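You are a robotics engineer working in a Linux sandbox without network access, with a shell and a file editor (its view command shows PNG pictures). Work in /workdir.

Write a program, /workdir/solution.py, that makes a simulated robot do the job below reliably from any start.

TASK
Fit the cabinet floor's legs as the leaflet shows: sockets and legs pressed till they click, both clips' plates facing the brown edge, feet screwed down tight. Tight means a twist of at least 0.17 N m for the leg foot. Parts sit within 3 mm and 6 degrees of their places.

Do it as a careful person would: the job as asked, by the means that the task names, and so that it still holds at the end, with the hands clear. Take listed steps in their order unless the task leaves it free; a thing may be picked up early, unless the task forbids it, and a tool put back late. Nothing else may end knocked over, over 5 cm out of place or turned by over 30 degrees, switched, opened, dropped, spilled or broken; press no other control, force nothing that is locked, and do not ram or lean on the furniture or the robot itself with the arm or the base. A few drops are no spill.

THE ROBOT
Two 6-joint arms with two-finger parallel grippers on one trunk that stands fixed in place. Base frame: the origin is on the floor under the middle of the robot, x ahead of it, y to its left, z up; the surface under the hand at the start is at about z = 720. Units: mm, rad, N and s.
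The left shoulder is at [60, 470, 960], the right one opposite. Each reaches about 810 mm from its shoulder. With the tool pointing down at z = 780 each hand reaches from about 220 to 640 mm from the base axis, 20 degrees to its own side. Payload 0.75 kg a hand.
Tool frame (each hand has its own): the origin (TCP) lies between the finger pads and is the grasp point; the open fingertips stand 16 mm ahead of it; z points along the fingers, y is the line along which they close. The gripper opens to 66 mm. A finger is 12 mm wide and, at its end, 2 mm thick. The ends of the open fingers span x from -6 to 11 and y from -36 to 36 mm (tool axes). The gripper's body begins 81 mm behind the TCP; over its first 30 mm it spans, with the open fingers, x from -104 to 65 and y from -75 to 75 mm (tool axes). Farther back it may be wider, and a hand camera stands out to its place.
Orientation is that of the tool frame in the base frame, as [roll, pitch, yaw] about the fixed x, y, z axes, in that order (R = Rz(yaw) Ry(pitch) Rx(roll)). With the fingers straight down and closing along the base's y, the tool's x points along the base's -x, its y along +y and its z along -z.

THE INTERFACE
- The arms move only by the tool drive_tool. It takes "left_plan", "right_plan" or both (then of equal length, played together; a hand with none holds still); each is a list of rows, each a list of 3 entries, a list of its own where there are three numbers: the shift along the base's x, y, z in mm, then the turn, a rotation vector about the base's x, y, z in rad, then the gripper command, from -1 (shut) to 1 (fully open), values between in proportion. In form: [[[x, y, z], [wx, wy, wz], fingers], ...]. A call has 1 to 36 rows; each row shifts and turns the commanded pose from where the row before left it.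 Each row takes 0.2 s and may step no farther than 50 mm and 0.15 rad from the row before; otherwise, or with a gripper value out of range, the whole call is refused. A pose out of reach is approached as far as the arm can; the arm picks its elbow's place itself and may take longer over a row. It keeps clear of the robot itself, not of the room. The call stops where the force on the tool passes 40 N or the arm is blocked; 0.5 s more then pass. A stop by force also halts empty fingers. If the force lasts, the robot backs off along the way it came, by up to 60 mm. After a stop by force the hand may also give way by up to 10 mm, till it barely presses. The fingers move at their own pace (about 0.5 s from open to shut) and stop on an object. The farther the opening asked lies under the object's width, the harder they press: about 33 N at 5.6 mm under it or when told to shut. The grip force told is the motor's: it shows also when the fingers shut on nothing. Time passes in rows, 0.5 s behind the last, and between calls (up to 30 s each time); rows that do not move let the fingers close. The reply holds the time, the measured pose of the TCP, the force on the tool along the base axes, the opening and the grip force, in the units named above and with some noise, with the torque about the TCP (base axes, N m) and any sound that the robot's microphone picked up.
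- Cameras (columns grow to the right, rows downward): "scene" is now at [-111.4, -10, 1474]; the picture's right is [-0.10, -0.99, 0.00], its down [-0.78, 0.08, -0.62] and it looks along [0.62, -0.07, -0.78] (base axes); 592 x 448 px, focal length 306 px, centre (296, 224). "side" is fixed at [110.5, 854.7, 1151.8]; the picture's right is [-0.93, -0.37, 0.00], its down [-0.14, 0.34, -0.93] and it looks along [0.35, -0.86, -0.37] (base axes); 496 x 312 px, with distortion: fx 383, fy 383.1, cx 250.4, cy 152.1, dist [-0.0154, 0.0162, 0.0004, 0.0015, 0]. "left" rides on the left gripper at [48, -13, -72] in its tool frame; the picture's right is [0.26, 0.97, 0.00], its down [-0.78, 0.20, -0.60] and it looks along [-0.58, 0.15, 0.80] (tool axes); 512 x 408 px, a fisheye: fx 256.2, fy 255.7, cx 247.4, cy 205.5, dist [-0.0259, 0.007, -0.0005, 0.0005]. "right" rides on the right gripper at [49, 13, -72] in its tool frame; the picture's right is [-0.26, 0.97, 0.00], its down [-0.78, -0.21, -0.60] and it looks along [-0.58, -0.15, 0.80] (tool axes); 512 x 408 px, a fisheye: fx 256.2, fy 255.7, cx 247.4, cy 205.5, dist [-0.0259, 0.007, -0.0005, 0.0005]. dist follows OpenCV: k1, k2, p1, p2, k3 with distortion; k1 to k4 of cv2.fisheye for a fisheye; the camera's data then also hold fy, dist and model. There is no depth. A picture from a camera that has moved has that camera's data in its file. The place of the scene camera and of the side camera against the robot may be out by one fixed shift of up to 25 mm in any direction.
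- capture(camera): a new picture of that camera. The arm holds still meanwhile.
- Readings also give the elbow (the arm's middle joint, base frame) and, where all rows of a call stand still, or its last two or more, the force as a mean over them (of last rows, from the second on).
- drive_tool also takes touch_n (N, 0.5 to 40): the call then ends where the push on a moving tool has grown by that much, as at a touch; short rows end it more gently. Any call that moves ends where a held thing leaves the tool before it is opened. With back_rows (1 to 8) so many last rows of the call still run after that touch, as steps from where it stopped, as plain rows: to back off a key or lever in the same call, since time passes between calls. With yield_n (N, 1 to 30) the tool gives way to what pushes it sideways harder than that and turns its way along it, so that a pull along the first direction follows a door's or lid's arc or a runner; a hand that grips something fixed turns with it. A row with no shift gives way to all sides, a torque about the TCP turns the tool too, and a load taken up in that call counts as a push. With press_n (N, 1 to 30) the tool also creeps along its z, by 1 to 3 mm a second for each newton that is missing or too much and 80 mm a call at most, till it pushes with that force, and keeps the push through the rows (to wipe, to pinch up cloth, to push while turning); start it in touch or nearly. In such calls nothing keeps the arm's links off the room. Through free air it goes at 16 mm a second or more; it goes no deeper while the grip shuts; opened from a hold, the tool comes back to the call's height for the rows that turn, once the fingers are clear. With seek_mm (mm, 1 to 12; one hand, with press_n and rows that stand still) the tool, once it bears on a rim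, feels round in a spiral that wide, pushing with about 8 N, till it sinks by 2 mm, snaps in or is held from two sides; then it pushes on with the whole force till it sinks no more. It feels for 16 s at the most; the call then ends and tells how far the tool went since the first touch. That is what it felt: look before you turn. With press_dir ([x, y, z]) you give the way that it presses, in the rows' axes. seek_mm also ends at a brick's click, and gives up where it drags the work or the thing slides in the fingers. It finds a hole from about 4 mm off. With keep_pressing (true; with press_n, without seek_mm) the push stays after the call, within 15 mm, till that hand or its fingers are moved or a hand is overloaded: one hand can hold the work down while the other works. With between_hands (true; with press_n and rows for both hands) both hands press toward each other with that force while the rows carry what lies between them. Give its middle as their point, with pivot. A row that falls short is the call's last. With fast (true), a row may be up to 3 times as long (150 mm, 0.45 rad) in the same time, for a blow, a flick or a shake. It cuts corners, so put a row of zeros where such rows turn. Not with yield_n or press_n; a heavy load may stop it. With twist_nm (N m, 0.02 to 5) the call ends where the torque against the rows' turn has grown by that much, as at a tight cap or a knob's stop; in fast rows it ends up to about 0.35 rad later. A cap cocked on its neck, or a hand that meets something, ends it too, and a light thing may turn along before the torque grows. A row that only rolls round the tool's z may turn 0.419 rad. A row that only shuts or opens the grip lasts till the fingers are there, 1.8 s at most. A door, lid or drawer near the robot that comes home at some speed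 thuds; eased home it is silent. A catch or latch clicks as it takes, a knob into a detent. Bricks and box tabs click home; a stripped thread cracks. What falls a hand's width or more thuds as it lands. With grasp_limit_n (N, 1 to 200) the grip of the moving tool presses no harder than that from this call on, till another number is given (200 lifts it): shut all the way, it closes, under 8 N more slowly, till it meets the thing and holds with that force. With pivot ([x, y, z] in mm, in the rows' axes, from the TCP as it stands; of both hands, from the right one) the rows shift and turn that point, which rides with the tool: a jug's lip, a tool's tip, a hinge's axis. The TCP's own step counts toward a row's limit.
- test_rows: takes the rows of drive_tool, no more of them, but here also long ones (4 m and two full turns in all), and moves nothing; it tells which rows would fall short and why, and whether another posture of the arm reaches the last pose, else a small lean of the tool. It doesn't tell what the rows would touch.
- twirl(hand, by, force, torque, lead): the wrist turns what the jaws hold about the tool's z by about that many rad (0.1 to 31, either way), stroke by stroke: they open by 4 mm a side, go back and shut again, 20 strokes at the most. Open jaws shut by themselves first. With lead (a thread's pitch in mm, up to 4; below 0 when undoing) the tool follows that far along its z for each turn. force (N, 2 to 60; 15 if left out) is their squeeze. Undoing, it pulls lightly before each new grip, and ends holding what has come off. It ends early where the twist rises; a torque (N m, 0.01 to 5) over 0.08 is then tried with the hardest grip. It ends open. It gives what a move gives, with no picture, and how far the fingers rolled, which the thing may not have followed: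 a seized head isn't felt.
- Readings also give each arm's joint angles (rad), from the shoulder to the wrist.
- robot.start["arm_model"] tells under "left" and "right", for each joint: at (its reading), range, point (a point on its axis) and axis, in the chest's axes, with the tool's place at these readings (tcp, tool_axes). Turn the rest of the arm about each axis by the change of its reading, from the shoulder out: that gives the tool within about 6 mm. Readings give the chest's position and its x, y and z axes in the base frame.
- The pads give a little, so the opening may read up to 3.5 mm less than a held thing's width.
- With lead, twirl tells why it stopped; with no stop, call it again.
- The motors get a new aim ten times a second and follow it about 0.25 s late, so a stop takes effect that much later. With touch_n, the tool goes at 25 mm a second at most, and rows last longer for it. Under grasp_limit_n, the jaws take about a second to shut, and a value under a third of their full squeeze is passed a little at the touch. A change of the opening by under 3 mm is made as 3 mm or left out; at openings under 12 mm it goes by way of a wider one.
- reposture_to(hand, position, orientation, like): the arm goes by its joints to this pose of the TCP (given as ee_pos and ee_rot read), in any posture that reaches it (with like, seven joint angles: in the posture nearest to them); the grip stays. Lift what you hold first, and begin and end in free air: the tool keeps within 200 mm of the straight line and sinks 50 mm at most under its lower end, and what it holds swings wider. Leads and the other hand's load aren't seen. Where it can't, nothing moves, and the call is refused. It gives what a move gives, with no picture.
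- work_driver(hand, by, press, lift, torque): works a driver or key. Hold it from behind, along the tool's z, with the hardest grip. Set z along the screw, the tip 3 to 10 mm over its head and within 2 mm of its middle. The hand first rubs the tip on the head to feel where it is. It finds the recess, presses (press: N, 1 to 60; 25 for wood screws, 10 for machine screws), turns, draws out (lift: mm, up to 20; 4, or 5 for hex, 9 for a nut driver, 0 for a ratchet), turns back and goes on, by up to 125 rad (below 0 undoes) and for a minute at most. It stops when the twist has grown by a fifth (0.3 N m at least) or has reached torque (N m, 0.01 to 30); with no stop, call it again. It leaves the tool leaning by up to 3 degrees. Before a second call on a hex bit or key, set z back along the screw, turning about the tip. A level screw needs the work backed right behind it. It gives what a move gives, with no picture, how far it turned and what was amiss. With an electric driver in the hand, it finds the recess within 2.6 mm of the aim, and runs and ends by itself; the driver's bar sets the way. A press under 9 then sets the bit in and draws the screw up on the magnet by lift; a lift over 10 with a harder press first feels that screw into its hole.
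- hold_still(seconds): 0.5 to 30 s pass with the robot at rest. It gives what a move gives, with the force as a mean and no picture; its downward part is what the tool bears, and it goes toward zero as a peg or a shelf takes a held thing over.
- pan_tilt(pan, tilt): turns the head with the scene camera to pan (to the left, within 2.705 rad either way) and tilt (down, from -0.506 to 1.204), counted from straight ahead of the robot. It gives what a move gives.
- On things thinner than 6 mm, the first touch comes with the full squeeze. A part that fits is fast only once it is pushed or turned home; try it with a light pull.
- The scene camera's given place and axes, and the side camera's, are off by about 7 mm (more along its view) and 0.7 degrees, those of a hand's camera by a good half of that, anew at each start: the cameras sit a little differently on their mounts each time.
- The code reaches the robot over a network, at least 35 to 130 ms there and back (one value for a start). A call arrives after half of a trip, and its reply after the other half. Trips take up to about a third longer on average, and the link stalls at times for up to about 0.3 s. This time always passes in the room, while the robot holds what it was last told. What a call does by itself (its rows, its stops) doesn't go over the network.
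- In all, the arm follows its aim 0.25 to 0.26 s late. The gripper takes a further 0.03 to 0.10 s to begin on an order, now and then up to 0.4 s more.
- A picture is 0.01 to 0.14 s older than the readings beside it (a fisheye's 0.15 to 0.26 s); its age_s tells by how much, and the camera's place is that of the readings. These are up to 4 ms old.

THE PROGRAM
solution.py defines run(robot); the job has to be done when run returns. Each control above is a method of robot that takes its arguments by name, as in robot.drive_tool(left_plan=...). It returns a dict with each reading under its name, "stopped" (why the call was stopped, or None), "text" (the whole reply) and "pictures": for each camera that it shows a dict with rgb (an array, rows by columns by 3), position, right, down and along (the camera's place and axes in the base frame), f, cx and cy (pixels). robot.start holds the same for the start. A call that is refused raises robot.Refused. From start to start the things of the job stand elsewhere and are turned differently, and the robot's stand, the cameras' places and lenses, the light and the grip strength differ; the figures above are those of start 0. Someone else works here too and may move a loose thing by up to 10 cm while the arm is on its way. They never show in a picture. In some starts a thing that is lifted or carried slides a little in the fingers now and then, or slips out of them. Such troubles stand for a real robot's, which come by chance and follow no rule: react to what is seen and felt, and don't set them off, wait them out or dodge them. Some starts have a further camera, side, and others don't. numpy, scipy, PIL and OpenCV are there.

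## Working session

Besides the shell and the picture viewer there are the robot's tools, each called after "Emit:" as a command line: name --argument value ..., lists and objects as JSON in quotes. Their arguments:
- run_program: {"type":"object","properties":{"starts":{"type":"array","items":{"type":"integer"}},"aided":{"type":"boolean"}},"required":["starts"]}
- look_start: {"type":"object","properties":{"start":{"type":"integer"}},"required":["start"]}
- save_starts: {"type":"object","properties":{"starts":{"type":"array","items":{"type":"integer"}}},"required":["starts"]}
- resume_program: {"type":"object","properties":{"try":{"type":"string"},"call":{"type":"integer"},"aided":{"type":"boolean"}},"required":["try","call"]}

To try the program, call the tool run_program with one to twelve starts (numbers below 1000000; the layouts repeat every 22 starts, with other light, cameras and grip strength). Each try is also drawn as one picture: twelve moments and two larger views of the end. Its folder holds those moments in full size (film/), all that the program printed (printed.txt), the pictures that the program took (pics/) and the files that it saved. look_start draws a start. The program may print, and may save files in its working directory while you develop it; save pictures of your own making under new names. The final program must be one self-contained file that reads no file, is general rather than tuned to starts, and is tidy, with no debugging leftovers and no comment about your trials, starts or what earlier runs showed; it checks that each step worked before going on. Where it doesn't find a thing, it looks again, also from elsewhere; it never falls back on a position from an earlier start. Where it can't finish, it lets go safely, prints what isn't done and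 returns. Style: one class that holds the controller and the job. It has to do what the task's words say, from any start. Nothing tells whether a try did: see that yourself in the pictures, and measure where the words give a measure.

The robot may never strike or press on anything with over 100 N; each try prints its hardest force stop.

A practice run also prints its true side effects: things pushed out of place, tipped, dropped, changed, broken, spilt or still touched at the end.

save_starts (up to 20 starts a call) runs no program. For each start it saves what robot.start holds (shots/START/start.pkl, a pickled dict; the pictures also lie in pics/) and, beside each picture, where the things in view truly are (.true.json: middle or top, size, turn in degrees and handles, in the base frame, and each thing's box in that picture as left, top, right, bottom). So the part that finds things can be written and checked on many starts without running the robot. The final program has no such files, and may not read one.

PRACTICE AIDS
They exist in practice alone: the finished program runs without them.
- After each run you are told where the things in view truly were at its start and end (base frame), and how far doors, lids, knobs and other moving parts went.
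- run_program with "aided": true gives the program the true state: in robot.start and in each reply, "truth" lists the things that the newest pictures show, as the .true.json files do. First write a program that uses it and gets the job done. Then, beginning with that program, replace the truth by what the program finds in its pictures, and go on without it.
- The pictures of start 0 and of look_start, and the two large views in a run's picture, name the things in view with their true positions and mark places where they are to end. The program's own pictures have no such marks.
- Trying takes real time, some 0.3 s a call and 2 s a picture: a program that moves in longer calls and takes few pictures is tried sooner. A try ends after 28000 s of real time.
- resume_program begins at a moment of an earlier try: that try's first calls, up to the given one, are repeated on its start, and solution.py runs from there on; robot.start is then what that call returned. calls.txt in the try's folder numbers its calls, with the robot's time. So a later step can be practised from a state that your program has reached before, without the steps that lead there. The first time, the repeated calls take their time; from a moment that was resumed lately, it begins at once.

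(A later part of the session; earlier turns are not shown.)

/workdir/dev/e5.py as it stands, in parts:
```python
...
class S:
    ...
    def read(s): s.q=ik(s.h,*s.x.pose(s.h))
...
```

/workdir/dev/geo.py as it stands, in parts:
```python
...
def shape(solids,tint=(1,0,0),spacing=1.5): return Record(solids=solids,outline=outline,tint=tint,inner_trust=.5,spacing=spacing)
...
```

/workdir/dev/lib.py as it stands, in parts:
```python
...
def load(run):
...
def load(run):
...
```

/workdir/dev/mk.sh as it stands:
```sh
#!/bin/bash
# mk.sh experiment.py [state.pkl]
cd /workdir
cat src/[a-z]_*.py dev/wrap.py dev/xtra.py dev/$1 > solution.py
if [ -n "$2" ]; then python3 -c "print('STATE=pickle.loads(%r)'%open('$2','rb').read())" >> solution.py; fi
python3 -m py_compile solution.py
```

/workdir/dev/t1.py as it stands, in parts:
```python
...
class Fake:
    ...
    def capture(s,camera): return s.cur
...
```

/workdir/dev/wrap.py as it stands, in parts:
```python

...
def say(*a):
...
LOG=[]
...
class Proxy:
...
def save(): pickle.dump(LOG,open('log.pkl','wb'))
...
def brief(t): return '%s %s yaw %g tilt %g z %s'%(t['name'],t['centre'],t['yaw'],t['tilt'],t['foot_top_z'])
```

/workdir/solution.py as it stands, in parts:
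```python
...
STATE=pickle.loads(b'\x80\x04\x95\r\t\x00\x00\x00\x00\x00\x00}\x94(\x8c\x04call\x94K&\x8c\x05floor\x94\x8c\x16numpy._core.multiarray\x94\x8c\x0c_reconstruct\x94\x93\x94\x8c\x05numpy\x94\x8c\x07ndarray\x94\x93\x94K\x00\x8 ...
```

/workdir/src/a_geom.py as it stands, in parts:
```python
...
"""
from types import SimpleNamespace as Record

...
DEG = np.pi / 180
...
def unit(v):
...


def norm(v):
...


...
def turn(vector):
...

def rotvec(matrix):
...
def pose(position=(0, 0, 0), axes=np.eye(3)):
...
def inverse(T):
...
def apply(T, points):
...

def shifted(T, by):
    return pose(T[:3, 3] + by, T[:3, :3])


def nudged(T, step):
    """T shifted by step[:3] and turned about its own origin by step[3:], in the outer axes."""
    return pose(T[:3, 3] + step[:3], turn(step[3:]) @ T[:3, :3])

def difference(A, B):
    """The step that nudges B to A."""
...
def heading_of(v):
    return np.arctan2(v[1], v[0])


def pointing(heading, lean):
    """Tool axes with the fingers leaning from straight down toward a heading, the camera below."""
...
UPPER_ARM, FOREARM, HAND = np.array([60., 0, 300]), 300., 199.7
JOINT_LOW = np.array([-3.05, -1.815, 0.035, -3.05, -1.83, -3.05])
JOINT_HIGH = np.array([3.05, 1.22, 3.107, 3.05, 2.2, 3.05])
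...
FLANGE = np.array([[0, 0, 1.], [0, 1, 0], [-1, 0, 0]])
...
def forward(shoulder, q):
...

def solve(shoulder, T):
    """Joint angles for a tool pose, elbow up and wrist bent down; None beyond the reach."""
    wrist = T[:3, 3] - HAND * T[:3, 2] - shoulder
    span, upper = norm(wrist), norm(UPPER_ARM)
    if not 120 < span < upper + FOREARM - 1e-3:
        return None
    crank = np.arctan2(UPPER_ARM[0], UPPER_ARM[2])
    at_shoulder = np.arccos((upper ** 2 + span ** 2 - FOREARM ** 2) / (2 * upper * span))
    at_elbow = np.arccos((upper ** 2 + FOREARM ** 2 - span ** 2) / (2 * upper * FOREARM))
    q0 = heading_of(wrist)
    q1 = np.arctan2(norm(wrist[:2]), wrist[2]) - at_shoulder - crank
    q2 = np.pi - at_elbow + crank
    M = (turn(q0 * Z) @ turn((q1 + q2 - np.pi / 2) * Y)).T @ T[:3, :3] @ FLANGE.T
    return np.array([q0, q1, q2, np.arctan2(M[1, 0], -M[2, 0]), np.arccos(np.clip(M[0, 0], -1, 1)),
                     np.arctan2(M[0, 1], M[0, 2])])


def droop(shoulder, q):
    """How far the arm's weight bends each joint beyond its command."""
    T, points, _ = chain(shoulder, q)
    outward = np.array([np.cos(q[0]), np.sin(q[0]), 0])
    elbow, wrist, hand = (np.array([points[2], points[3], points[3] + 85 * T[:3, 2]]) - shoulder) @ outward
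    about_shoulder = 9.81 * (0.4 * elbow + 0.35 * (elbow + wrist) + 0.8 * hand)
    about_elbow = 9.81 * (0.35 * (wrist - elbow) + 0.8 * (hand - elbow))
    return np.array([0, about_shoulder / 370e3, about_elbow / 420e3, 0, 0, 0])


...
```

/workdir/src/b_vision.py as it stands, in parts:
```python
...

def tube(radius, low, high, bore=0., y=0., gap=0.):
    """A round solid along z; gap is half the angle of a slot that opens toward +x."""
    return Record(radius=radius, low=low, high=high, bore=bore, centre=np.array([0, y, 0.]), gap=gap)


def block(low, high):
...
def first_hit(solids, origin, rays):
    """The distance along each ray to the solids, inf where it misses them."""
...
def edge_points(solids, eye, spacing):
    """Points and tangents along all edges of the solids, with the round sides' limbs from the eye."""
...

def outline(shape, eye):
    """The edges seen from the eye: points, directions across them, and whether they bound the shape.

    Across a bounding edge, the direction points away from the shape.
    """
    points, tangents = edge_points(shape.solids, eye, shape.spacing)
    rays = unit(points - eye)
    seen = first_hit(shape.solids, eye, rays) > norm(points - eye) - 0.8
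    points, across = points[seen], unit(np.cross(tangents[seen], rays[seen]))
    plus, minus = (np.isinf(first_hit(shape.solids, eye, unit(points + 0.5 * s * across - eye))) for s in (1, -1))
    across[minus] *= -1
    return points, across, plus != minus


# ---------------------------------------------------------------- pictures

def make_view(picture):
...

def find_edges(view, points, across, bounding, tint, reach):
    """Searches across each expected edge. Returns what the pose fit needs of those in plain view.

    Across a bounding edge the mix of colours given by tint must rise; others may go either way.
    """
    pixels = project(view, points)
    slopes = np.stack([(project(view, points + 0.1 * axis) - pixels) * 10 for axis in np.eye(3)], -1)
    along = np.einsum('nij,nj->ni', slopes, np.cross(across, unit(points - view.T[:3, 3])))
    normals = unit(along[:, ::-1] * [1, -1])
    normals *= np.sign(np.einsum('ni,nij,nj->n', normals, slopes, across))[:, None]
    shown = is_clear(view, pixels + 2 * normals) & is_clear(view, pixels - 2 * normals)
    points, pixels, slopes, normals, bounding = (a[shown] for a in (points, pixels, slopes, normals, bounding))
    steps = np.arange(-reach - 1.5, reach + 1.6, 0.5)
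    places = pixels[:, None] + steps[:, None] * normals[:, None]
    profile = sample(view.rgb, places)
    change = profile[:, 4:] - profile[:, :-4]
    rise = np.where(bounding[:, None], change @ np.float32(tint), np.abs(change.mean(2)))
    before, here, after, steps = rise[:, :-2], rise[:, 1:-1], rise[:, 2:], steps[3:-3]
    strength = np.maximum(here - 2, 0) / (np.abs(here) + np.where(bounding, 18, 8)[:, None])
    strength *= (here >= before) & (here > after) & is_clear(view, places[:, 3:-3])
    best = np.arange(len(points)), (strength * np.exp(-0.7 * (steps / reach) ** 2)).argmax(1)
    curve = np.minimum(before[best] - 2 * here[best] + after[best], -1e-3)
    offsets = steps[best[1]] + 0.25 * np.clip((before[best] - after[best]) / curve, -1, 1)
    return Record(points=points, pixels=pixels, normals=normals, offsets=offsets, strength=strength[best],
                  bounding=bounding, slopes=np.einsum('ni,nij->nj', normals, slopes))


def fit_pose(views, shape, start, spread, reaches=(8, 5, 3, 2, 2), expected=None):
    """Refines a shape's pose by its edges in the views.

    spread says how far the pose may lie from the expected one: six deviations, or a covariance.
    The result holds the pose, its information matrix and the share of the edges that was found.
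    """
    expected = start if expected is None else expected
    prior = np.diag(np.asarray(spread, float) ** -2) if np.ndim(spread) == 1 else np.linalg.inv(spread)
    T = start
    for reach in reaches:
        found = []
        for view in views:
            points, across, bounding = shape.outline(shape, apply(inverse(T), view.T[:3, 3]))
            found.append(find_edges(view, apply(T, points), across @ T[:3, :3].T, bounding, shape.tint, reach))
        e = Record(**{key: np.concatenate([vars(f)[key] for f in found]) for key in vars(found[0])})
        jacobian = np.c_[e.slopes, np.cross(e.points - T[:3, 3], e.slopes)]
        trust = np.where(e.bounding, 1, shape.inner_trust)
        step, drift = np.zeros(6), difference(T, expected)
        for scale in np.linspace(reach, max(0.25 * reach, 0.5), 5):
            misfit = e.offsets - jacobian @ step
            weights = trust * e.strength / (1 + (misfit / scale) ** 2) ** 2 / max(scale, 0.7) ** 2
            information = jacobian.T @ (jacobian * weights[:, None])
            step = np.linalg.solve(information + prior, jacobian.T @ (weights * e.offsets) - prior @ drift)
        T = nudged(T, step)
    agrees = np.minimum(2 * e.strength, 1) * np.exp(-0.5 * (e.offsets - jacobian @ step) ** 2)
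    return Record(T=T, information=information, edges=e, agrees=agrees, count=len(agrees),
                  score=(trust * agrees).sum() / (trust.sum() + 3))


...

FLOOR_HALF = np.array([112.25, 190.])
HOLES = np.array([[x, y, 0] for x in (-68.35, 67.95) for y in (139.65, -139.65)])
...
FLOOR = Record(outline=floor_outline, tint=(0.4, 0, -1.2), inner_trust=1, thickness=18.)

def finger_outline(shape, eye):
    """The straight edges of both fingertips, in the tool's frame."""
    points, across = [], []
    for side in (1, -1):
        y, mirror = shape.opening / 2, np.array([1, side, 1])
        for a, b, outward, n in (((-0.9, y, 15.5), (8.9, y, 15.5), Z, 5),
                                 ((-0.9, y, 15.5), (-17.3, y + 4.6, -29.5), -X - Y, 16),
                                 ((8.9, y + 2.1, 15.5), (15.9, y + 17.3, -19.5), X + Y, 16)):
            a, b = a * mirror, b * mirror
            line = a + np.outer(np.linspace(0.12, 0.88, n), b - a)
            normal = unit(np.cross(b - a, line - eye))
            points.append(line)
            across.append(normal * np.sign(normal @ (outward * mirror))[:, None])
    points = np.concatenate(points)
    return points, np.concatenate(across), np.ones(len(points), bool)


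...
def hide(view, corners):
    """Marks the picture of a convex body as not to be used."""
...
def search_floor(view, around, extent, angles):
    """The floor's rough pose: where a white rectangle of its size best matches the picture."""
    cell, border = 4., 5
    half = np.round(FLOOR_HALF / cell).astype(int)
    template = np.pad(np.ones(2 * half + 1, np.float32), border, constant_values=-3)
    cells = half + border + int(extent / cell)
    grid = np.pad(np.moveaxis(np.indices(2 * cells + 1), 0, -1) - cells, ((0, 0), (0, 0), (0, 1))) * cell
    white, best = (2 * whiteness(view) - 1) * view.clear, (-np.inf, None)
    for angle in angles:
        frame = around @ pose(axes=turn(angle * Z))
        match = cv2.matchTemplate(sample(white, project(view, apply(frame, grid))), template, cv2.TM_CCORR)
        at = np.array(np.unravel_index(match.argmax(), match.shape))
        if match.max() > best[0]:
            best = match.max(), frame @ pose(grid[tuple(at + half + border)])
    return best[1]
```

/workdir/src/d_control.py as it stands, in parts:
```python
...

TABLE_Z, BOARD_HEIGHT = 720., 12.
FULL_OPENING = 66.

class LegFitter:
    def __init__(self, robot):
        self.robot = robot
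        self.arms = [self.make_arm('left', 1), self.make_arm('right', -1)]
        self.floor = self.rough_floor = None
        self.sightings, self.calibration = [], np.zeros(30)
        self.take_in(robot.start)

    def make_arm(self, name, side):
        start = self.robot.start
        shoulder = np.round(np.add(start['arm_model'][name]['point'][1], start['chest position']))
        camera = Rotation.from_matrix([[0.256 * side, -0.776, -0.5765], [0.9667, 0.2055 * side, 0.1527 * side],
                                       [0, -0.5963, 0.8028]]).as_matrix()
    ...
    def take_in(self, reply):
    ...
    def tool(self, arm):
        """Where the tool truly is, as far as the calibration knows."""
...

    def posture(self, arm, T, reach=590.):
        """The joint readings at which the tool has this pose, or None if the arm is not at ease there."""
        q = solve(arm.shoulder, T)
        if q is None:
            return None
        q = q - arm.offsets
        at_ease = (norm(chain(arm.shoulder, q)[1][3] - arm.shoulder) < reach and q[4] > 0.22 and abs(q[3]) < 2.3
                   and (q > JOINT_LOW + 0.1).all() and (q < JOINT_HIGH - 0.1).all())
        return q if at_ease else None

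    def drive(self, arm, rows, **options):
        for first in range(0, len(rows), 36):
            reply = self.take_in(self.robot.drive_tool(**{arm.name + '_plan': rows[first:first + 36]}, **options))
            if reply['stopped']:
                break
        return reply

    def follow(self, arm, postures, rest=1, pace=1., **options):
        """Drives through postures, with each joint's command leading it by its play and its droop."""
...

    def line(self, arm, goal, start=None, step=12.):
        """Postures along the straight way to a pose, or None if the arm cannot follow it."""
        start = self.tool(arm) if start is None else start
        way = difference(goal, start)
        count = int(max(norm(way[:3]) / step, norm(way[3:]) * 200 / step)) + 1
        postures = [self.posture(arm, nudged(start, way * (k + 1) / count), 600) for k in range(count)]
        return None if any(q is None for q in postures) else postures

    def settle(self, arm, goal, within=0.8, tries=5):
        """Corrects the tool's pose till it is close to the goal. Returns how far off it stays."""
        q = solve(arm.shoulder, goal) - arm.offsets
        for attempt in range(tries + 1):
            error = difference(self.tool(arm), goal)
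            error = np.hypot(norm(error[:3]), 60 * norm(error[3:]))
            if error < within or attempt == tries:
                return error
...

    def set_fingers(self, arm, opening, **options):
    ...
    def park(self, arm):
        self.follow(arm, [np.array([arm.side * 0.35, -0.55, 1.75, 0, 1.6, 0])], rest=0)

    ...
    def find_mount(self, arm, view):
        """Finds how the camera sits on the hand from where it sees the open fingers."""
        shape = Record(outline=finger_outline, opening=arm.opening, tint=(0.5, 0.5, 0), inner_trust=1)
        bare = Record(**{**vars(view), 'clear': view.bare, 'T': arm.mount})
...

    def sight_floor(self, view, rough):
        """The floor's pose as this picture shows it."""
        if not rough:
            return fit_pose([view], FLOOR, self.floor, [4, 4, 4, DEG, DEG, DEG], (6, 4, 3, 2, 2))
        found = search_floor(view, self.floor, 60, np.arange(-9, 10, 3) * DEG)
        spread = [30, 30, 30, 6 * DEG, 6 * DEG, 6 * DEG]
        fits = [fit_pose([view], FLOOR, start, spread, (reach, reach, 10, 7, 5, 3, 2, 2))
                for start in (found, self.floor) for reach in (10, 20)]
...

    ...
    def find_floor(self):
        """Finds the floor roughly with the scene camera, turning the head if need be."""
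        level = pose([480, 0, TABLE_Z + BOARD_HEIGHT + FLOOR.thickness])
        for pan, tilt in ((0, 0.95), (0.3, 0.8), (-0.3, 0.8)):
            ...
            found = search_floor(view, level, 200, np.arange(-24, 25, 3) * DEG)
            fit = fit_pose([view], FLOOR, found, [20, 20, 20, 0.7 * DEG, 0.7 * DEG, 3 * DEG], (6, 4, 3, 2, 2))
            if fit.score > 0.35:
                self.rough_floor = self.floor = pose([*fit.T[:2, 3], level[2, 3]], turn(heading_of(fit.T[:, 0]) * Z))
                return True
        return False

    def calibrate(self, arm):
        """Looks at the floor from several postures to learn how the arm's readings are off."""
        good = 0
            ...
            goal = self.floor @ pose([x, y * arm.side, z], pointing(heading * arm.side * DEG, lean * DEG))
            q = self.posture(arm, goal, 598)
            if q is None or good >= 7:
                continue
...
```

View /workdir/tmp/a.png

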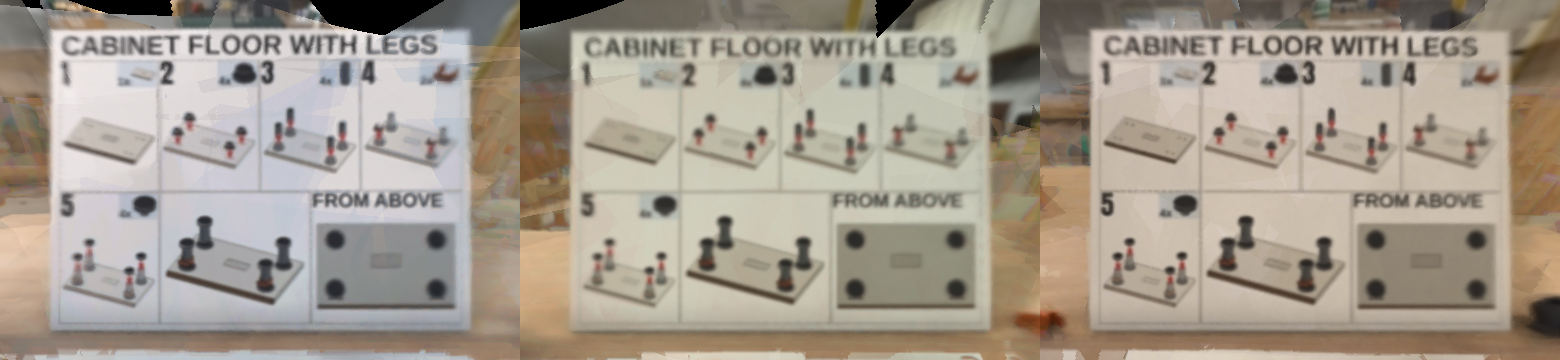

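```bash
cd /workdir
python3 - <<'E'
s=open('src/a_geom.py').read()
a=s.index("def solve("); b=s.index("def droop(")
s=s[:a]+'''def wrist_span(shoulder, T):
    return T[..., :3, 3] - HAND * T[..., :3, 2] - shoulder


def solve(shoulder, T):
    """Joint angles, elbow up and wrist bent down, for a tool pose or an array of them."""
    wrist, upper = wrist_span(shoulder, T), norm(UPPER_ARM)
    span = np.clip(norm(wrist), 50, upper + FOREARM - 1e-6)
    crank = np.arctan2(UPPER_ARM[0], UPPER_ARM[2])
    at_shoulder = np.arccos((upper ** 2 + span ** 2 - FOREARM ** 2) / (2 * upper * span))
    at_elbow = np.arccos((upper ** 2 + FOREARM ** 2 - span ** 2) / (2 * upper * FOREARM))
    q0 = heading_of(wrist)
    q1 = np.arctan2(norm(wrist[..., :2]), wrist[..., 2]) - at_shoulder - crank
    q2 = np.pi - at_elbow + crank
    along = np.stack([np.cos(q0) * np.sin(q1 + q2), np.sin(q0) * np.sin(q1 + q2), np.cos(q1 + q2)], -1)
    sideways = np.stack([-np.sin(q0), np.cos(q0), 0 * q0], -1)
    M = np.stack([along, sideways, np.cross(along, sideways)], -2) @ T[..., :3, :3] @ FLANGE.T
    return np.stack([q0, q1, q2, np.arctan2(M[..., 1, 0], -M[..., 2, 0]), np.arccos(np.clip(M[..., 0, 0], -1, 1)),
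                     np.arctan2(M[..., 0, 1], M[..., 0, 2])], -1)


'''+s[b:]
s=s.replace("return np.arctan2(v[1], v[0])","return np.arctan2(v[..., 1], v[..., 0])")
s=s.replace('''def shifted(T, by):
    return pose(T[:3, 3] + by, T[:3, :3])
''','''def shifted(T, by):
    return pose(by) @ T


def spun(angle):
    return pose(axes=turn(angle * Z))
''')
open('src/a_geom.py','w').write(s)

s=open('src/b_vision.py').read()
s=s.replace('''def tube(radius, low, high, bore=0., y=0., gap=0.):''','''def tube(radius, low, high, bore=0., at=(0, 0), gap=0.):''').replace("centre=np.array([0, y, 0.])","centre=np.array([*at, 0.])")
a=s.index("def outline("); b=s.index("# ---------------------------------------------------------------- pictures")
s=s[:a]+'''def outline(shape, eye):
    """The edges seen from the eye: points, directions across them, and tints.

    Where an edge bounds the shape, the direction points away from it and the tint is the mix of colours
    that rises that way. Inner edges have no tint.
    """
    points, tangents = edge_points(shape.solids, eye, shape.spacing)
    rays = unit(points - eye)
    seen = first_hit(shape.solids, eye, rays) > norm(points - eye) - 0.8
    points, across = points[seen], unit(np.cross(tangents[seen], rays[seen]))
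    plus, minus = (np.isinf(first_hit(shape.solids, eye, unit(points + 0.5 * s * across - eye))) for s in (1, -1))
    across[minus] *= -1
    return points, across, np.outer(plus != minus, shape.tint)


'''+s[b:]
s=s.replace('''def find_edges(view, points, across, bounding, tint, reach):
    """Searches across each expected edge. Returns what the pose fit needs of those in plain view.

    Across a bounding edge the mix of colours given by tint must rise; others may go either way.
    """''','''def find_edges(view, points, across, tints, reach):
    """Searches across each expected edge. Returns what the pose fit needs of those in plain view."""''')
s=s.replace("    points, pixels, slopes, normals, bounding = (a[shown] for a in (points, pixels, slopes, normals, bounding))\n","    points, pixels, slopes, normals, tints = (a[shown] for a in (points, pixels, slopes, normals, tints))\n    bounding = tints.any(1)\n")
s=s.replace("change @ np.float32(tint)","np.einsum('nsc,nc->ns', change, tints)")
s=s.replace('''            points, across, bounding = shape.outline(shape, apply(inverse(T), view.T[:3, 3]))
            found.append(find_edges(view, apply(T, points), across @ T[:3, :3].T, bounding, shape.tint, reach))''','''            points, across, tints = shape.outline(shape, apply(inverse(T), view.T[:3, 3]))
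            found.append(find_edges(view, apply(T, points), across @ T[:3, :3].T, tints, reach))''')
s=s.replace("np.where(e.bounding, 1, shape.inner_trust)","np.where(e.bounding, 1, 0.4)")
a=s.index("FLOOR_HALF = "); b=s.index("def finger_outline(")
s=s[:a]+'''FLOOR_HALF, FLOOR_THICKNESS, BROWN_EDGE = np.array([112.25, 190.]), 18., 9.5
HOLES = np.array([[x, y, 0] for x in (-68.35, 67.95) for y in (139.65, -139.65)])
PEG_OFFSET, HOLE_RADIUS = 16., 4.8
WHITE_TINT = (0.4, 0, -1.2)


def floor_outline(shape, eye):
    """The edges of the floor's white face, its holes and the parts fitted to it; the brown edge is toward -x."""
    points, tangents = edge_points([block([*-FLOOR_HALF, 0], [*FLOOR_HALF, 1e-3])], eye, 5)
    keep = (points[:, 2] == 0) & (tangents[:, 2] < 0.5)
    points, tangents = points[keep], tangents[keep]
    outward = np.abs(tangents[:, [1, 0, 2]]) * np.sign(points)
    white_side_shows = (((eye - points) * outward).sum(1) > 0) & (outward[:, 0] >= 0)
    points[white_side_shows, 2] = -FLOOR_THICKNESS
    a = np.arange(14) * np.pi / 7
    ring = np.c_[np.cos(a), np.sin(a), 0 * a]
    holes = [hole + side * PEG_OFFSET * Y + HOLE_RADIUS * ring for hole in HOLES for side in (1, -1)]
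    points, outward = np.concatenate([points] + holes), np.concatenate([outward] + [-ring] * len(holes))
    across = unit(np.cross(np.cross(outward, Z), points - eye))
    across *= np.sign((across * outward).sum(1) + 1e-9)[:, None]
    pieces = [(points, across, np.tile(WHITE_TINT, (len(points), 1)))]
    for kind, T in shape.fitted:
        points, across, tints = outline(kind, apply(inverse(T), eye))
        keep = tints.any(1) & (apply(T, points)[:, 2] > -0.5)
        keep[::2] &= norm(T[:3, 3] - eye) < 170
        pieces.append((apply(T, points[keep]), across[keep] @ T[:3, :3].T, tints[keep]))
    points, across, tints = (np.concatenate(a) for a in zip(*pieces))
    seen = np.ones(len(points), bool)
    for kind, T in shape.fitted:
        seen &= first_hit(kind.solids, apply(inverse(T), eye), unit(points - eye) @ T[:3, :3]) > norm(points - eye) - 1
    return points[seen], across[seen], tints[seen]


def floor_shape(fitted=()):
    return Record(outline=floor_outline, fitted=fitted)


'''+s[b:]
s=s.replace("    return points, np.concatenate(across), np.ones(len(points), bool)","    return points, np.concatenate(across), np.tile((0.5, 0.5, 0), (len(points), 1))")
s=s.replace("frame = around @ pose(axes=turn(angle * Z))","frame = around @ spun(angle)")
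open('src/b_vision.py','w').write(s)
E
cat > src/c_parts.py <<'E'

# ---------------------------------------------------------------- the parts and the bench

def part_kind(name, solids, width, grip_at, tint=(1, 0, 0), **traits):
    """A kind of part. The fingers take it where it is width wide, at the height grip_at on its axis."""
    return Record(name=name, solids=solids, width=width, grip_at=grip_at, tint=tint, outline=outline, spacing=2.5,
                  skin=edge_points(solids, 1e3 * Y, 7)[0], **traits)


SOCKET = part_kind('socket', [tube(28, -7, -3), tube(21, -4, 17, bore=17.5), tube(4.4, -17.3, -6, at=(0, PEG_OFFSET)),
                              tube(4.4, -17.3, -6, at=(0, -PEG_OFFSET))], 42, 9, seat=7, hover=15)
LEG = part_kind('leg', [tube(15.9, -37.4, 37.4)], 32, 18, tint=(1.6, 0, -0.8), seat=41.5, hover=25)
CLIP = part_kind('clip', [tube(20.6, -7, 7, bore=16.6, gap=45 * DEG), block([-28.1, -19.8, -6.3], [-25.1, 19.8, 6.3]),
                          block([-25.2, -4.9, -6.5], [-18, 4.9, 6.5])], 41, 5.5, tint=(-0.4, 0, 1.2), seat=31, hover=60)
FOOT = part_kind('foot', [tube(25.1, 3.6, 14.8), tube(9.8, -14.9, 5)], 50, 7, seat=76, hover=23)

TABLE_LEVEL, BOARD_LEVEL = -30., -18.
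BENCH = ([block([-400, -900, -80], [600, 900, TABLE_LEVEL]), block([-165, -440, -40], [155, 440, BOARD_LEVEL]),
          block([-FLOOR_HALF[0] - BROWN_EDGE, -FLOOR_HALF[1], -30], [*FLOOR_HALF, 0])]
         + [tube(19, -30, 0, at=(x, y)) for x in (80.25, -89.75) for y in (405, -405)]
         + [block([x - 6, y - 22.5, -30], [x + 6, y + 22.5, -6]) for x in (95.5, 64.5, -75, -106) for y in (255, -255)])
LEAFLET = Record(solids=[block([0, -210, -0.2], [297, 210, 0])], outline=outline, tint=WHITE_TINT, spacing=10)

PAD = np.array([3., 0, 7])


def grasp(kind, spin, lean):
    """The tool's pose in a part's frame, with the middle of the pads on the part's axis."""
    axes = pointing(spin, lean)
    return pose(kind.grip_at * Z - axes @ PAD, axes)


# ---------------------------------------------------------------- clearances

def hand_points(opening):
    """Points on the hand in the tool's frame, and the room that each of them needs."""
    fingers = []
    for depth in (0, 4, 9, 15, 23, 32, 43, 56, 70, 85):
        front = 8.9 + 0.2 * depth if depth < 36 else 25
        thick = 2.1 + 0.44 * depth if depth < 36 else 34
        fingers += [(x, side * (opening / 2 + y), 15.5 - depth) for side in (1, -1) for y in (0, thick)
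                    for x in (-0.9 - 0.37 * depth, 3, front)]
    boxes = (((-20, -75, -105), (25, 75, -81), (2, 9, 2)), ((44, -28, -92), (65, 28, -72), (2, 4, 2)),
             ((-108, -22, -143), (-62, 22, -101), (3, 3, 2)), ((-60, -30, -140), (25, 30, -105), (3, 3, 2)),
             ((-35, -35, -235), (35, 35, -165), (2, 2, 2)))
    body = [np.array(low) + np.subtract(high, low) * index / np.subtract(counts, 1)
            for low, high, counts in boxes for index in np.ndindex(*counts)]
    points = np.array(fingers + body)
    return points, np.interp(-points[:, 2], [-15, 10, 70], [0, 2, 8])


def solid_set(bodies):
    """Bodies, each a list of solids with a pose, laid out for distance queries."""
    rows = [(apply(T, s.centre + (s.low + s.high) / 2 * Z), T[:3, :3], [s.radius, s.radius, (s.high - s.low) / 2], True)
            if s.radius else (apply(T, (s.low + s.high) / 2), T[:3, :3], (s.high - s.low) / 2, False)
            for solids, T in bodies for s in solids]
    return Record(**{key: np.array(column) for key, column in zip(('middle', 'axes', 'half', 'round'), zip(*rows))})


def distances(solids, points):
    """How far each point lies outside the nearest solid."""
    near = norm(solids.middle - points.mean(0)) < norm(solids.half) + 200
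    local = np.abs((points - solids.middle[near, None]) @ solids.axes[near])
    is_round = solids.round[near]
    local[is_round, :, 0] = norm(local[is_round, :, :2])
    local[is_round, :, 1] = 0
    beyond = local - solids.half[near, None]
    return (norm(np.maximum(beyond, 0)) + np.minimum(beyond.max(-1), 0)).min(0)

E
python3 - <<'E'
s=open('/workdir/src/d_control.py').read()
s=s.replace("TABLE_Z, BOARD_HEIGHT = 720., 12.\n","FLOOR_Z = 750.\n").replace("TABLE_Z + BOARD_HEIGHT + FLOOR.thickness","FLOOR_Z")
s=s.replace("shape = Record(outline=finger_outline, opening=arm.opening, tint=(0.5, 0.5, 0), inner_trust=1)","shape = Record(outline=finger_outline, opening=arm.opening)")
s=s.replace('''        if not rough:
            return fit_pose([view], FLOOR, self.floor,''','''        shape = floor_shape([(place.kind, place.local) for place in self.places if place.filled])
        if not rough:
            return fit_pose([view], shape, self.floor,''').replace("fit_pose([view], FLOOR, start,","fit_pose([view], shape, start,").replace("fit_pose([view], FLOOR, found,","fit_pose([view], floor_shape(), found,")
s=s.replace('''                self.rough_floor = self.floor = pose([*fit.T[:2, 3], level[2, 3]], turn(heading_of(fit.T[:, 0]) * Z))
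''','''                self.rough_floor = self.floor = pose([*fit.T[:2, 3], FLOOR_Z]) @ spun(heading_of(fit.T[:, 0]))
                self.find_leaflet(view, fit.T)
''')
s=s.replace('''    def calibrate(self''','''    def find_leaflet(self, view, floor):
        """Notes where the leaflet leans behind the floor; unless it is seen, a wider space is kept clear."""
        starts = [pose([172, y, -25], turn(-60 * DEG * Y)) for y in range(-80, 81, 16)]
        best = max((fit_pose([view], LEAFLET, floor @ start, [6, 12, 3, DEG, DEG, DEG], (5, 3, 2)) for start in starts),
                   key=lambda fit: fit.score)
        seen = best.score > 0.45
        half = 216 if seen else 280
        self.leaflet = ([block([-8, -half, -60], [305, half, 6])], inverse(floor) @ best.T if seen else starts[5])

    def calibrate(self''')
s=s.replace("        self.sightings, self.calibration = [], np.zeros(30)\n","""        self.sightings, self.calibration = [], np.zeros(30)
        self.leaflet, self.loose = None, []
        self.places = [Record(kind=kind, local=pose(hole + kind.seat * Z), arm=self.arms[int(hole[1] < 0)], filled=False,
                              hole=index)
                       for kind in (SOCKET, LEG, CLIP, FOOT) for index, hole in reversed(list(enumerate(HOLES)))
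                       if kind is not CLIP or hole[0] < 0]
""")
a=s.index("    def posture("); b=s.index("    def drive(")
s=s[:a]+'''    def posture(self, arm, T):
        """The joint readings at which the tool has this pose."""
        return solve(arm.shoulder, T) - arm.offsets

    def strain(self, arm, T):
        """How awkward a tool pose is for the arm (for each of an array of them); inf where it must not go."""
        q, span = self.posture(arm, T), norm(wrist_span(arm.shoulder, T))
        slack = np.stack([(594 - span) / 40, (span - 200) / 60, (q[..., 4] - 0.24) / 0.3, (2.3 - np.abs(q[..., 3])) / 0.8,
                          (q - JOINT_LOW - 0.12).min(-1) / 0.3, (JOINT_HIGH - q - 0.12).min(-1) / 0.3])
        return np.where(slack.min(0) < 0, np.inf, (np.maximum(1 - slack, 0) ** 2).sum(0))

'''+s[b:]
a=s.index("    def line("); b=s.index("    def settle(")
s=s[:a]+'''    def line(self, arm, goal, step=10.):
        """Postures along the straight way to a pose."""
        start = self.tool(arm)
        way = difference(goal, start)
        count = int(max(norm(way[:3]), norm(way[3:]) * 200) / step) + 1
        return self.posture(arm, np.array([nudged(start, way * (k + 1) / count) for k in range(count)]))

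    def obstacles(self, without=()):
        bodies = [(BENCH, self.floor), (self.leaflet[0], self.floor @ self.leaflet[1])]
        bodies += [(place.kind.solids, self.floor @ place.local) for place in self.places if place.filled]
        return solid_set(bodies + [(part.kind.solids, part.T) for part in self.loose if part not in without])

    def room(self, obstacles, poses, opening, load=None):
        """The least spare room around the hand, and what it holds, over some tool poses."""
        points, needed = hand_points(opening)
        if load is not None:
            points = np.r_[points, apply(load.T, load.kind.skin)]
            needed = np.r_[needed, np.zeros(len(load.kind.skin))]
        return min((distances(obstacles, apply(T, points)) - needed).min() for T in poses)

    def travel(self, arm, goal, rest=2):
        """Goes to a pose in the open, lifting the arm at the shoulder no more than the way needs."""
        ends = np.array([arm.q, goal if np.ndim(goal) == 1 else self.posture(arm, goal)])
        obstacles, best = self.obstacles(), (-np.inf, None)

        def tools(postures):
            return [forward(arm.shoulder, q + arm.offsets) for q in postures]

        def room_at(postures):
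            return self.room(obstacles, tools(postures), arm.opening, arm.held)

        where = np.array([T[:3, 3] - arm.shoulder for T in tools(ends)])
        wanted = np.array([min(room_at([q]) - 1, 18) for q in ends])
        for rise in (0, 25, 50, 75, 100, 130, 170, 220):
            lifted = ends.copy()
            lifted[:, 1] -= np.maximum(where[:, 2].min() + rise - where[:, 2], 0) / norm(where[:, :2])
            count = int(np.abs(lifted[1] - lifted[0]) @ [500, 500, 400, 150, 200, 100] / 20) + 2
            spare = min(room_at(np.linspace(ends[0], lifted[0], 6)) - wanted[0],
                        room_at(np.linspace(ends[1], lifted[1], 6)) - wanted[1],
                        room_at(np.linspace(*lifted, count)) - (wanted.min() if count < 5 else 16))
            if spare > best[0]:
                best = spare, lifted
            if spare >= 0:
                break
        way = [q for q, end in zip(best[1], ends) if norm(q - end) > 0.01 for _ in range(2)]
        return self.follow(arm, way + [ends[1]], rest)

'''+s[b:]
s=s.replace("        q = solve(arm.shoulder, goal) - arm.offsets\n        for attempt","        q = self.posture(arm, goal)\n        for attempt")
s=s.replace('''            q = self.posture(arm, goal, 598)
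            if q is None or good >= 7:''','''            if np.isinf(self.strain(arm, goal)) or good >= 7:''')
s=s.replace('''        self.follow(arm, [np.array([arm.side * 0.35, -0.55, 1.75, 0, 1.6, 0])], rest=0)''','''        home = np.array([arm.side * 0.35, -0.55, 1.75, 0, 1.6, 0])
        return self.follow(arm, [home], rest=0) if self.floor is None else self.travel(arm, home, rest=0)''')
open('/workdir/src/d_control.py','w').write(s)
s=open('/workdir/src/b_vision.py').read()
s=s.replace("from types","from types")
open('/workdir/src/b_vision.py','w').write(s)
E
sed -i 's/if part not in without/if not any(part is other for other in without)/' src/d_control.py
cat > dev/xtra.py <<'E'

VIEWS=[]
def plain(x):
    return x
class Exp(LegFitter):
    def go(s,arm,goal,within=.9,**k):
        o=s.follow(arm,s.line(arm,goal),**k); return s.settle(arm,goal,within) if within and not o['stopped'] else o['stopped']
    def setup(s,arms=(0,1)):
        for a in s.arms: s.park(a)
        s.find_floor(); say('leaflet',s.leaflet[1][:3,3],s.leaflet[0][0].high)
        for i in arms: ok=s.calibrate(s.arms[i]); s.park(s.arms[i]); say('cal',ok,s.floor[:3,3],s.arms[i].offsets/DEG)
        s.dump()
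    def dump(s):
        K={id(k):k.name for k in (SOCKET,LEG,CLIP,FOOT)}
        arms=[{**vars(a),'held':a.held and dict(vars(a.held),kind=a.held.kind.name)} for a in s.arms]
        pickle.dump(dict(floor=s.floor,rough=s.rough_floor,leaflet=s.leaflet,arms=arms,filled=[p.filled for p in s.places],loose=[dict(vars(p),kind=p.kind.name) for p in s.loose]),open('state%d.pkl'%(len(LOG)-1),'wb')); say('dump')
    def restore(s,d):
        K={k.name:k for k in (SOCKET,LEG,CLIP,FOOT)}; rec=lambda p:p and Record(**dict(p,kind=K[p['kind']]))
        s.floor=d['floor']; s.rough_floor=d['rough']; s.leaflet=d.get('leaflet') or ([block([-8,-216,-60],[305,216,6])],pose([172,-15,-25],turn(-60*DEG*Y)))
        for a,v in zip(s.arms,d['arms']): vars(a).update(v); a.held=rec(a.held)
        for p,f in zip(s.places,d.get('filled',[])): p.filled=f
        s.loose=[rec(p) for p in d.get('loose',[])]
        s.take_in(s.robot.start)
    def look(s,arm,tag=''):
        v=LegFitter.look(s,arm); VIEWS.append((len(LOG)-1,arm.name,v.tool,v.T,arm.opening,tag or sys._getframe(1).f_code.co_name)); return v
    snap=look
import sys
NAME={'socket':'leg socket','leg':'cabinet leg','clip':'toe-kick clip','foot':'leg foot'}
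def truth_pose(t):
    """only for parts upright or legs lying level; a leg's +z end is taken from its yaw"""
    y=t['yaw']*DEG
    if t['name']=='cabinet leg' and t['tilt']>45: return pose(t['centre'],turn(y*Z)@turn(90*DEG*Y))
    if t['name']=='leg socket': return pose(t['centre'],turn((y-np.pi/2)*Z))
    if t['name']=='toe-kick clip': return pose(t['centre'],turn((y+np.pi/2)*Z))@pose([6.8,0,0])
    return pose(t['centre'])
def tell(J,A,o,tag=''):
    T=J.tool(A); extra={k:v for k,v in o.items() if not k.startswith(('left_','right_','chest','head')) and k not in ('text','time_s','pictures','stopped','truth')}
    say(tag,'p',T[:3,3],'r',rotvec(T@inverse(J.ref))/DEG,'F',A.force,'M',o[A.name+'_wrist_torque'],'op',A.opening,o['stopped'] or '',extra or '','t',o['time_s'])
def place_of(J,K,hole): return [p for p in J.places if p.kind is K and p.hole==hole][0]
def xplan(J,place,P,leans,spins):
    A,K=place.arm,place.kind; Q=J.floor@place.local; ob=J.obstacles([p for p in J.loose if norm(p.T[:3,3]-P[:3,3])<20]); opts=[]
    for l in leans:
        for sp in spins:
            G=grasp(K,sp*DEG,l*DEG); c=J.strain(A,P@G)+J.strain(A,P@G@pose(-50*Z))
            for w in ([0,180] if K is SOCKET else [0] if K is CLIP else range(0,360,10)):
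                T=Q@spun(w*DEG)@G; opts.append((c+J.strain(A,T)+J.strain(A,shifted(T,K.hover*Z)),l,sp,w))
    for c,l,sp,w in sorted(opts):
        G=grasp(K,sp*DEG,l*DEG)
        if np.isinf(c): break
        if J.room(ob,[P@G@pose(-b*Z) for b in (0,20,50)],K.width+16)>-2 and J.room(ob,[Q@spun(w*DEG)@G],K.width+16)>-1: say('plan',c,l,sp,w); return G,w*DEG
    raise Exception('no plan')
def pick(J,A,K,P,G,up=45):
    J.set_fingers(A,K.width+16); J.travel(A,P@G@pose(-50*Z)); v=J.snap(A,'pre')
    f=fit_pose([v],K,P,[4,4,4,.05,.05,.05],(14,12,8,5,3,2,2)); say('pre',K.name,'%.2f'%f.score,difference(f.T,P)*[1,1,1,57,57,57]); J.loose=[p for p in J.loose if norm(p.T[:3,3]-P[:3,3])>20]; P=f.T
    e=J.go(A,P@G); H=inverse(J.tool(A))@P; J.set_fingers(A,0); say('took',e,A.opening); J.go(A,shifted(P@G,up*Z),0); A.held=Record(kind=K,T=H)
def inhand(J,A,v):
    K,H=A.held.kind,A.held.T; f=fit_pose([v],K,v.tool@H,[2,2,2,.06,.06,.06],(8,5,3,2,2)); A.held.T=inverse(v.tool)@f.T
    say('inhand %.2f'%f.score,difference(A.held.T,H)*[1,1,1,57,57,57])
def align(J,place,w,n=2):
    A,K=place.arm,place.kind; rel=place.local@spun(w); Fl=J.floor; J.travel(A,shifted(Fl@rel@inverse(A.held.T),(K.hover+15)*Z))
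    for i in range(n):
        J.go(A,shifted(Fl@rel@inverse(A.held.T),K.hover*Z),.8); v=J.snap(A,'align'); inhand(J,A,v)
        hide(v,apply(v.tool@A.held.T,K.skin[::2]))
        f=J.sight_floor(v,False); Fl=f.T; say('floor %.2f %d'%(f.score,f.count),apply(f.T,rel[:3,3])-apply(J.floor,rel[:3,3]),rotvec(f.T@inverse(J.floor))/DEG)
    J.ref=Fl@rel@inverse(A.held.T); say('goal',J.ref[:3,3]); return J.ref
def seed(J,r):
    r.capture(camera='scene'); K={NAME[k.name]:k for k in (SOCKET,LEG,CLIP,FOOT)}
    J.loose=[Record(kind=K[t['name']],T=truth_pose(t)) for t in r.truth if t['name'] in K and not (np.abs(apply(inverse(J.floor),t['centre'])[:2])<FLOOR_HALF).all()]
def nearest(J,K,p): return min((x for x in J.loose if x.kind is K),key=lambda x:norm(x.T[:2,3]-p)).T
def show(J,r,place,tag=''):
    J.snap(place.arm,tag); say(tag,brief(near(r,NAME[place.kind.name],(J.floor@place.local)[:3,3])))
STILL=[[0,0,0],[0,0,0],-1]
def run(robot):
    r=Proxy(robot); J=Exp(r)
    try: main(r,J)
    except Exception: traceback.print_exc()
    finally: save(); pickle.dump((VIEWS,J.floor),open('views.pkl','wb'))
E
cat > dev/e9.py <<'E'
def main(r,J):
    J.restore(STATE); seed(J,r); pl=place_of(J,SOCKET,0); A=pl.arm
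    P=nearest(J,SOCKET,[556,423]); G,w=xplan(J,pl,P,[0,15],range(0,360,10)); pick(J,A,SOCKET,P,G)
    goal=align(J,pl,w); say('settle',J.go(A,shifted(goal,13*Z),.7)); J.dump()
    for k in (11,9,7,5,3,1):
        o=J.follow(A,J.line(A,shifted(goal,k*Z))); tell(J,A,o,k)
    show(J,r,pl)
    for n in (8,14,20,26,30):
        o=J.drive(A,[STILL]*6,press_n=n,press_dir=[0,0,-1]); tell(J,A,o,'press %d'%n)
    show(J,r,pl)
E
dev/mk.sh e9.py runs/008_start0/state38.pkl
```

```text
(no output)
```

Emit:
resume_program --try "008_start0" --call 40 --aided true

```text
start 0: the program ran to its end; ended at 159 s after 41 calls; force stops 0; side effects: leg socket2 is still touched; picture: runs/012_start0/film.png
truly, at the start (base frame, mm): toe-kick clip middle [315.0, 182.0, 739.0], turned -64.0 degrees; toe-kick clip middle [267.0, -167.0, 727.0], turned 21.0 degrees; leg socket middle [612.0, 342.0, 749.0], turned 64.0 degrees; cabinet leg middle [341.0, 298.0, 748.0], turned -57.0 degrees; leg foot middle [378.0, 418.0, 735.0], turned -96.0 degrees; leg socket middle [287.0, -300.0, 743.0], turned 0.0 degrees; cabinet leg middle [413.0, -451.0, 748.0], turned 105.0 degrees; leg foot middle [634.0, -378.0, 735.0], turned 40.0 degrees; leg socket middle [472.0, 421.0, 737.0], turned 3.0 degrees; cabinet leg middle [466.0, 287.0, 748.0], turned 14.0 degrees; leg foot middle [590.0, 215.0, 747.0], turned 115.0 degrees; leg socket middle [364.0, -547.0, 737.0], turned -56.0 degrees; cabinet leg middle [507.0, -601.0, 736.0], turned -139.0 degrees; leg foot middle [451.0, -306.0, 747.0], turned 155.0 degrees; cabinet floor middle [460.0, -60.0, 741.0], turned -90.0 degrees; cabinet legs kit board middle [460.0, -60.0, 734.0], turned -90.0 degrees
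truly, at the end (base frame, mm): toe-kick clip middle [315.0, 182.0, 739.0], turned -65.0 degrees; toe-kick clip middle [267.0, -167.0, 727.0], turned 21.0 degrees; leg socket middle [612.0, 342.0, 749.0], turned 63.0 degrees; cabinet leg middle [341.0, 298.0, 748.0], turned -65.0 degrees; leg foot middle [378.0, 418.0, 735.0], turned -96.0 degrees; leg socket middle [287.0, -300.0, 743.0], turned 0.0 degrees; cabinet leg middle [413.0, -451.0, 748.0], turned 114.0 degrees; leg foot middle [634.0, -378.0, 735.0], turned 40.0 degrees; leg socket middle [400.0, 77.0, 756.0], turned -90.0 degrees; cabinet leg middle [466.0, 287.0, 748.0], turned 23.0 degrees; leg foot middle [590.0, 215.0, 747.0], turned 115.0 degrees; leg socket middle [364.0, -547.0, 737.0], turned -56.0 degrees; cabinet leg middle [507.0, -601.0, 736.0], turned -139.0 degrees; leg foot middle [451.0, -306.0, 747.0], turned 155.0 degrees; cabinet legs kit board middle [460.0, -60.0, 734.0], turned -90.0 degrees; cabinet floor middle [463.0, -63.0, 741.0], turned -90.0 degrees
```

```bash
cd /workdir; cat $(ls -d runs/* | tail -1)/out.txt
```

```text
[1] plan 0.0 0 0 180
[4] pre socket 0.82 [-6.64  1.25  2.99 -0.81 -0.22 -0.  ]
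[11] took 0.7096698049979303 39.8
[16] inhand 0.76 [ 0.35 -0.53 -0.21  0.27  0.81 -0.  ]
[16] floor 0.94 56 [ 0.1  -0.8   1.02] [0.21 0.13 0.09]
[22] inhand 0.76 [-0.02  0.01  0.03  0.06  0.   -0.  ]
[22] floor 0.94 57 [ 0.62 -0.3   0.41] [0.07 0.01 0.16]
[22] goal [391.03  79.79 773.33]
[28] settle 1.251112759885752
[28] dump
[29] 11 p [390.84  78.33 785.47] r [-0.51  0.1  -0.01] F [ 0.5 -0.9  0.5] M [0.09, 0.0, -0.02] op 39.8  {"left joints allow a turn about the tool's z of": [0.698, -5.236]} t 145.6
[30] 9 p [390.42  79.93 782.01] r [ 0.1  -0.09 -0.03] F [-0.7  0.5  3. ] M [-0.09, -0.01, -0.07] op 39.8  {"left joints allow a turn about the tool's z of": [0.698, -5.236]} t 146.6
[31] 7 p [390.5   80.01 781.54] r [0.16 0.02 0.03] F [-2.1  2.8  3.2] M [0.14, 0.08, -0.07] op 39.8  {"left joints allow a turn about the tool's z of": [0.698, -5.236]} t 147.5
[32] 5 p [390.93  79.61 779.35] r [ 0.09  0.08 -0.08] F [-6.1  6.6  7.1] M [0.09, 0.06, -0.08] op 39.8  {"left joints allow a turn about the tool's z of": [0.698, -5.236]} t 148.5
[33] 3 p [391.01  79.45 777.41] r [-0.18 -0.11 -0.  ] F [-3.5  4.6 14.8] M [0.3, 0.18, -0.07] op 39.8  {"left joints allow a turn about the tool's z of": [0.698, -5.236]} t 149.5
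[34] 1 p [391.16  79.32 777.35] r [ 0.1   0.07 -0.02] F [-8.7  9.4 15.7] M [0.16, 0.09, -0.03] op 39.8  {"left joints allow a turn about the tool's z of": [0.698, -5.236]} t 150.5
[35]  leg socket [397.0, 80.0, 761.0] yaw -90 tilt 0 z [743.0, 778.0]
[36] press 8 p [391.15  79.29 777.38] r [ 0.09  0.19 -0.08] F [-7.5  8.2  8.9] M [0.05, 0.07, -0.06] op 39.8  {"left joints allow a turn about the tool's z of": [0.698, -5.236]} t 152.3
[37] press 14 p [391.35  79.2  777.28] r [ 0.09  0.19 -0.08] F [-9.5  9.9 15.6] M [0.27, 0.23, -0.05] op 39.8  {"left joints allow a turn about the tool's z of": [0.698, -5.236]} t 154.0
[38] press 20 p [391.99  78.64 775.25] r [ 0.04  0.07 -0.01] F [-8.9  9.  19.1] M [0.39, 0.28, -0.09] op 39.8  {"left joints allow a turn about the tool's z of": [0.698, -5.236]} t 155.8
[39] press 26 p [393.08  77.51 772.89] r [-0.25 -0.22  0.01] F [-11.5  12.6  26.2] M [0.47, 0.12, -0.07] op 39.8  {"left joints allow a turn about the tool's z of": [0.698, -5.236], 'heard': 'snap'} t 157.6
[40] press 30 p [394.08  76.3  772.41] r [-0.59 -0.63 -0.09] F [-12.1  14.2  30.2] M [0.57, 0.14, -0.01] op 39.8  {"left joints allow a turn about the tool's z of": [0.698, -5.236]} t 159.3
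[41]  leg socket [400.0, 77.0, 756.0] yaw -90 tilt 0 z [739.0, 774.0]
```

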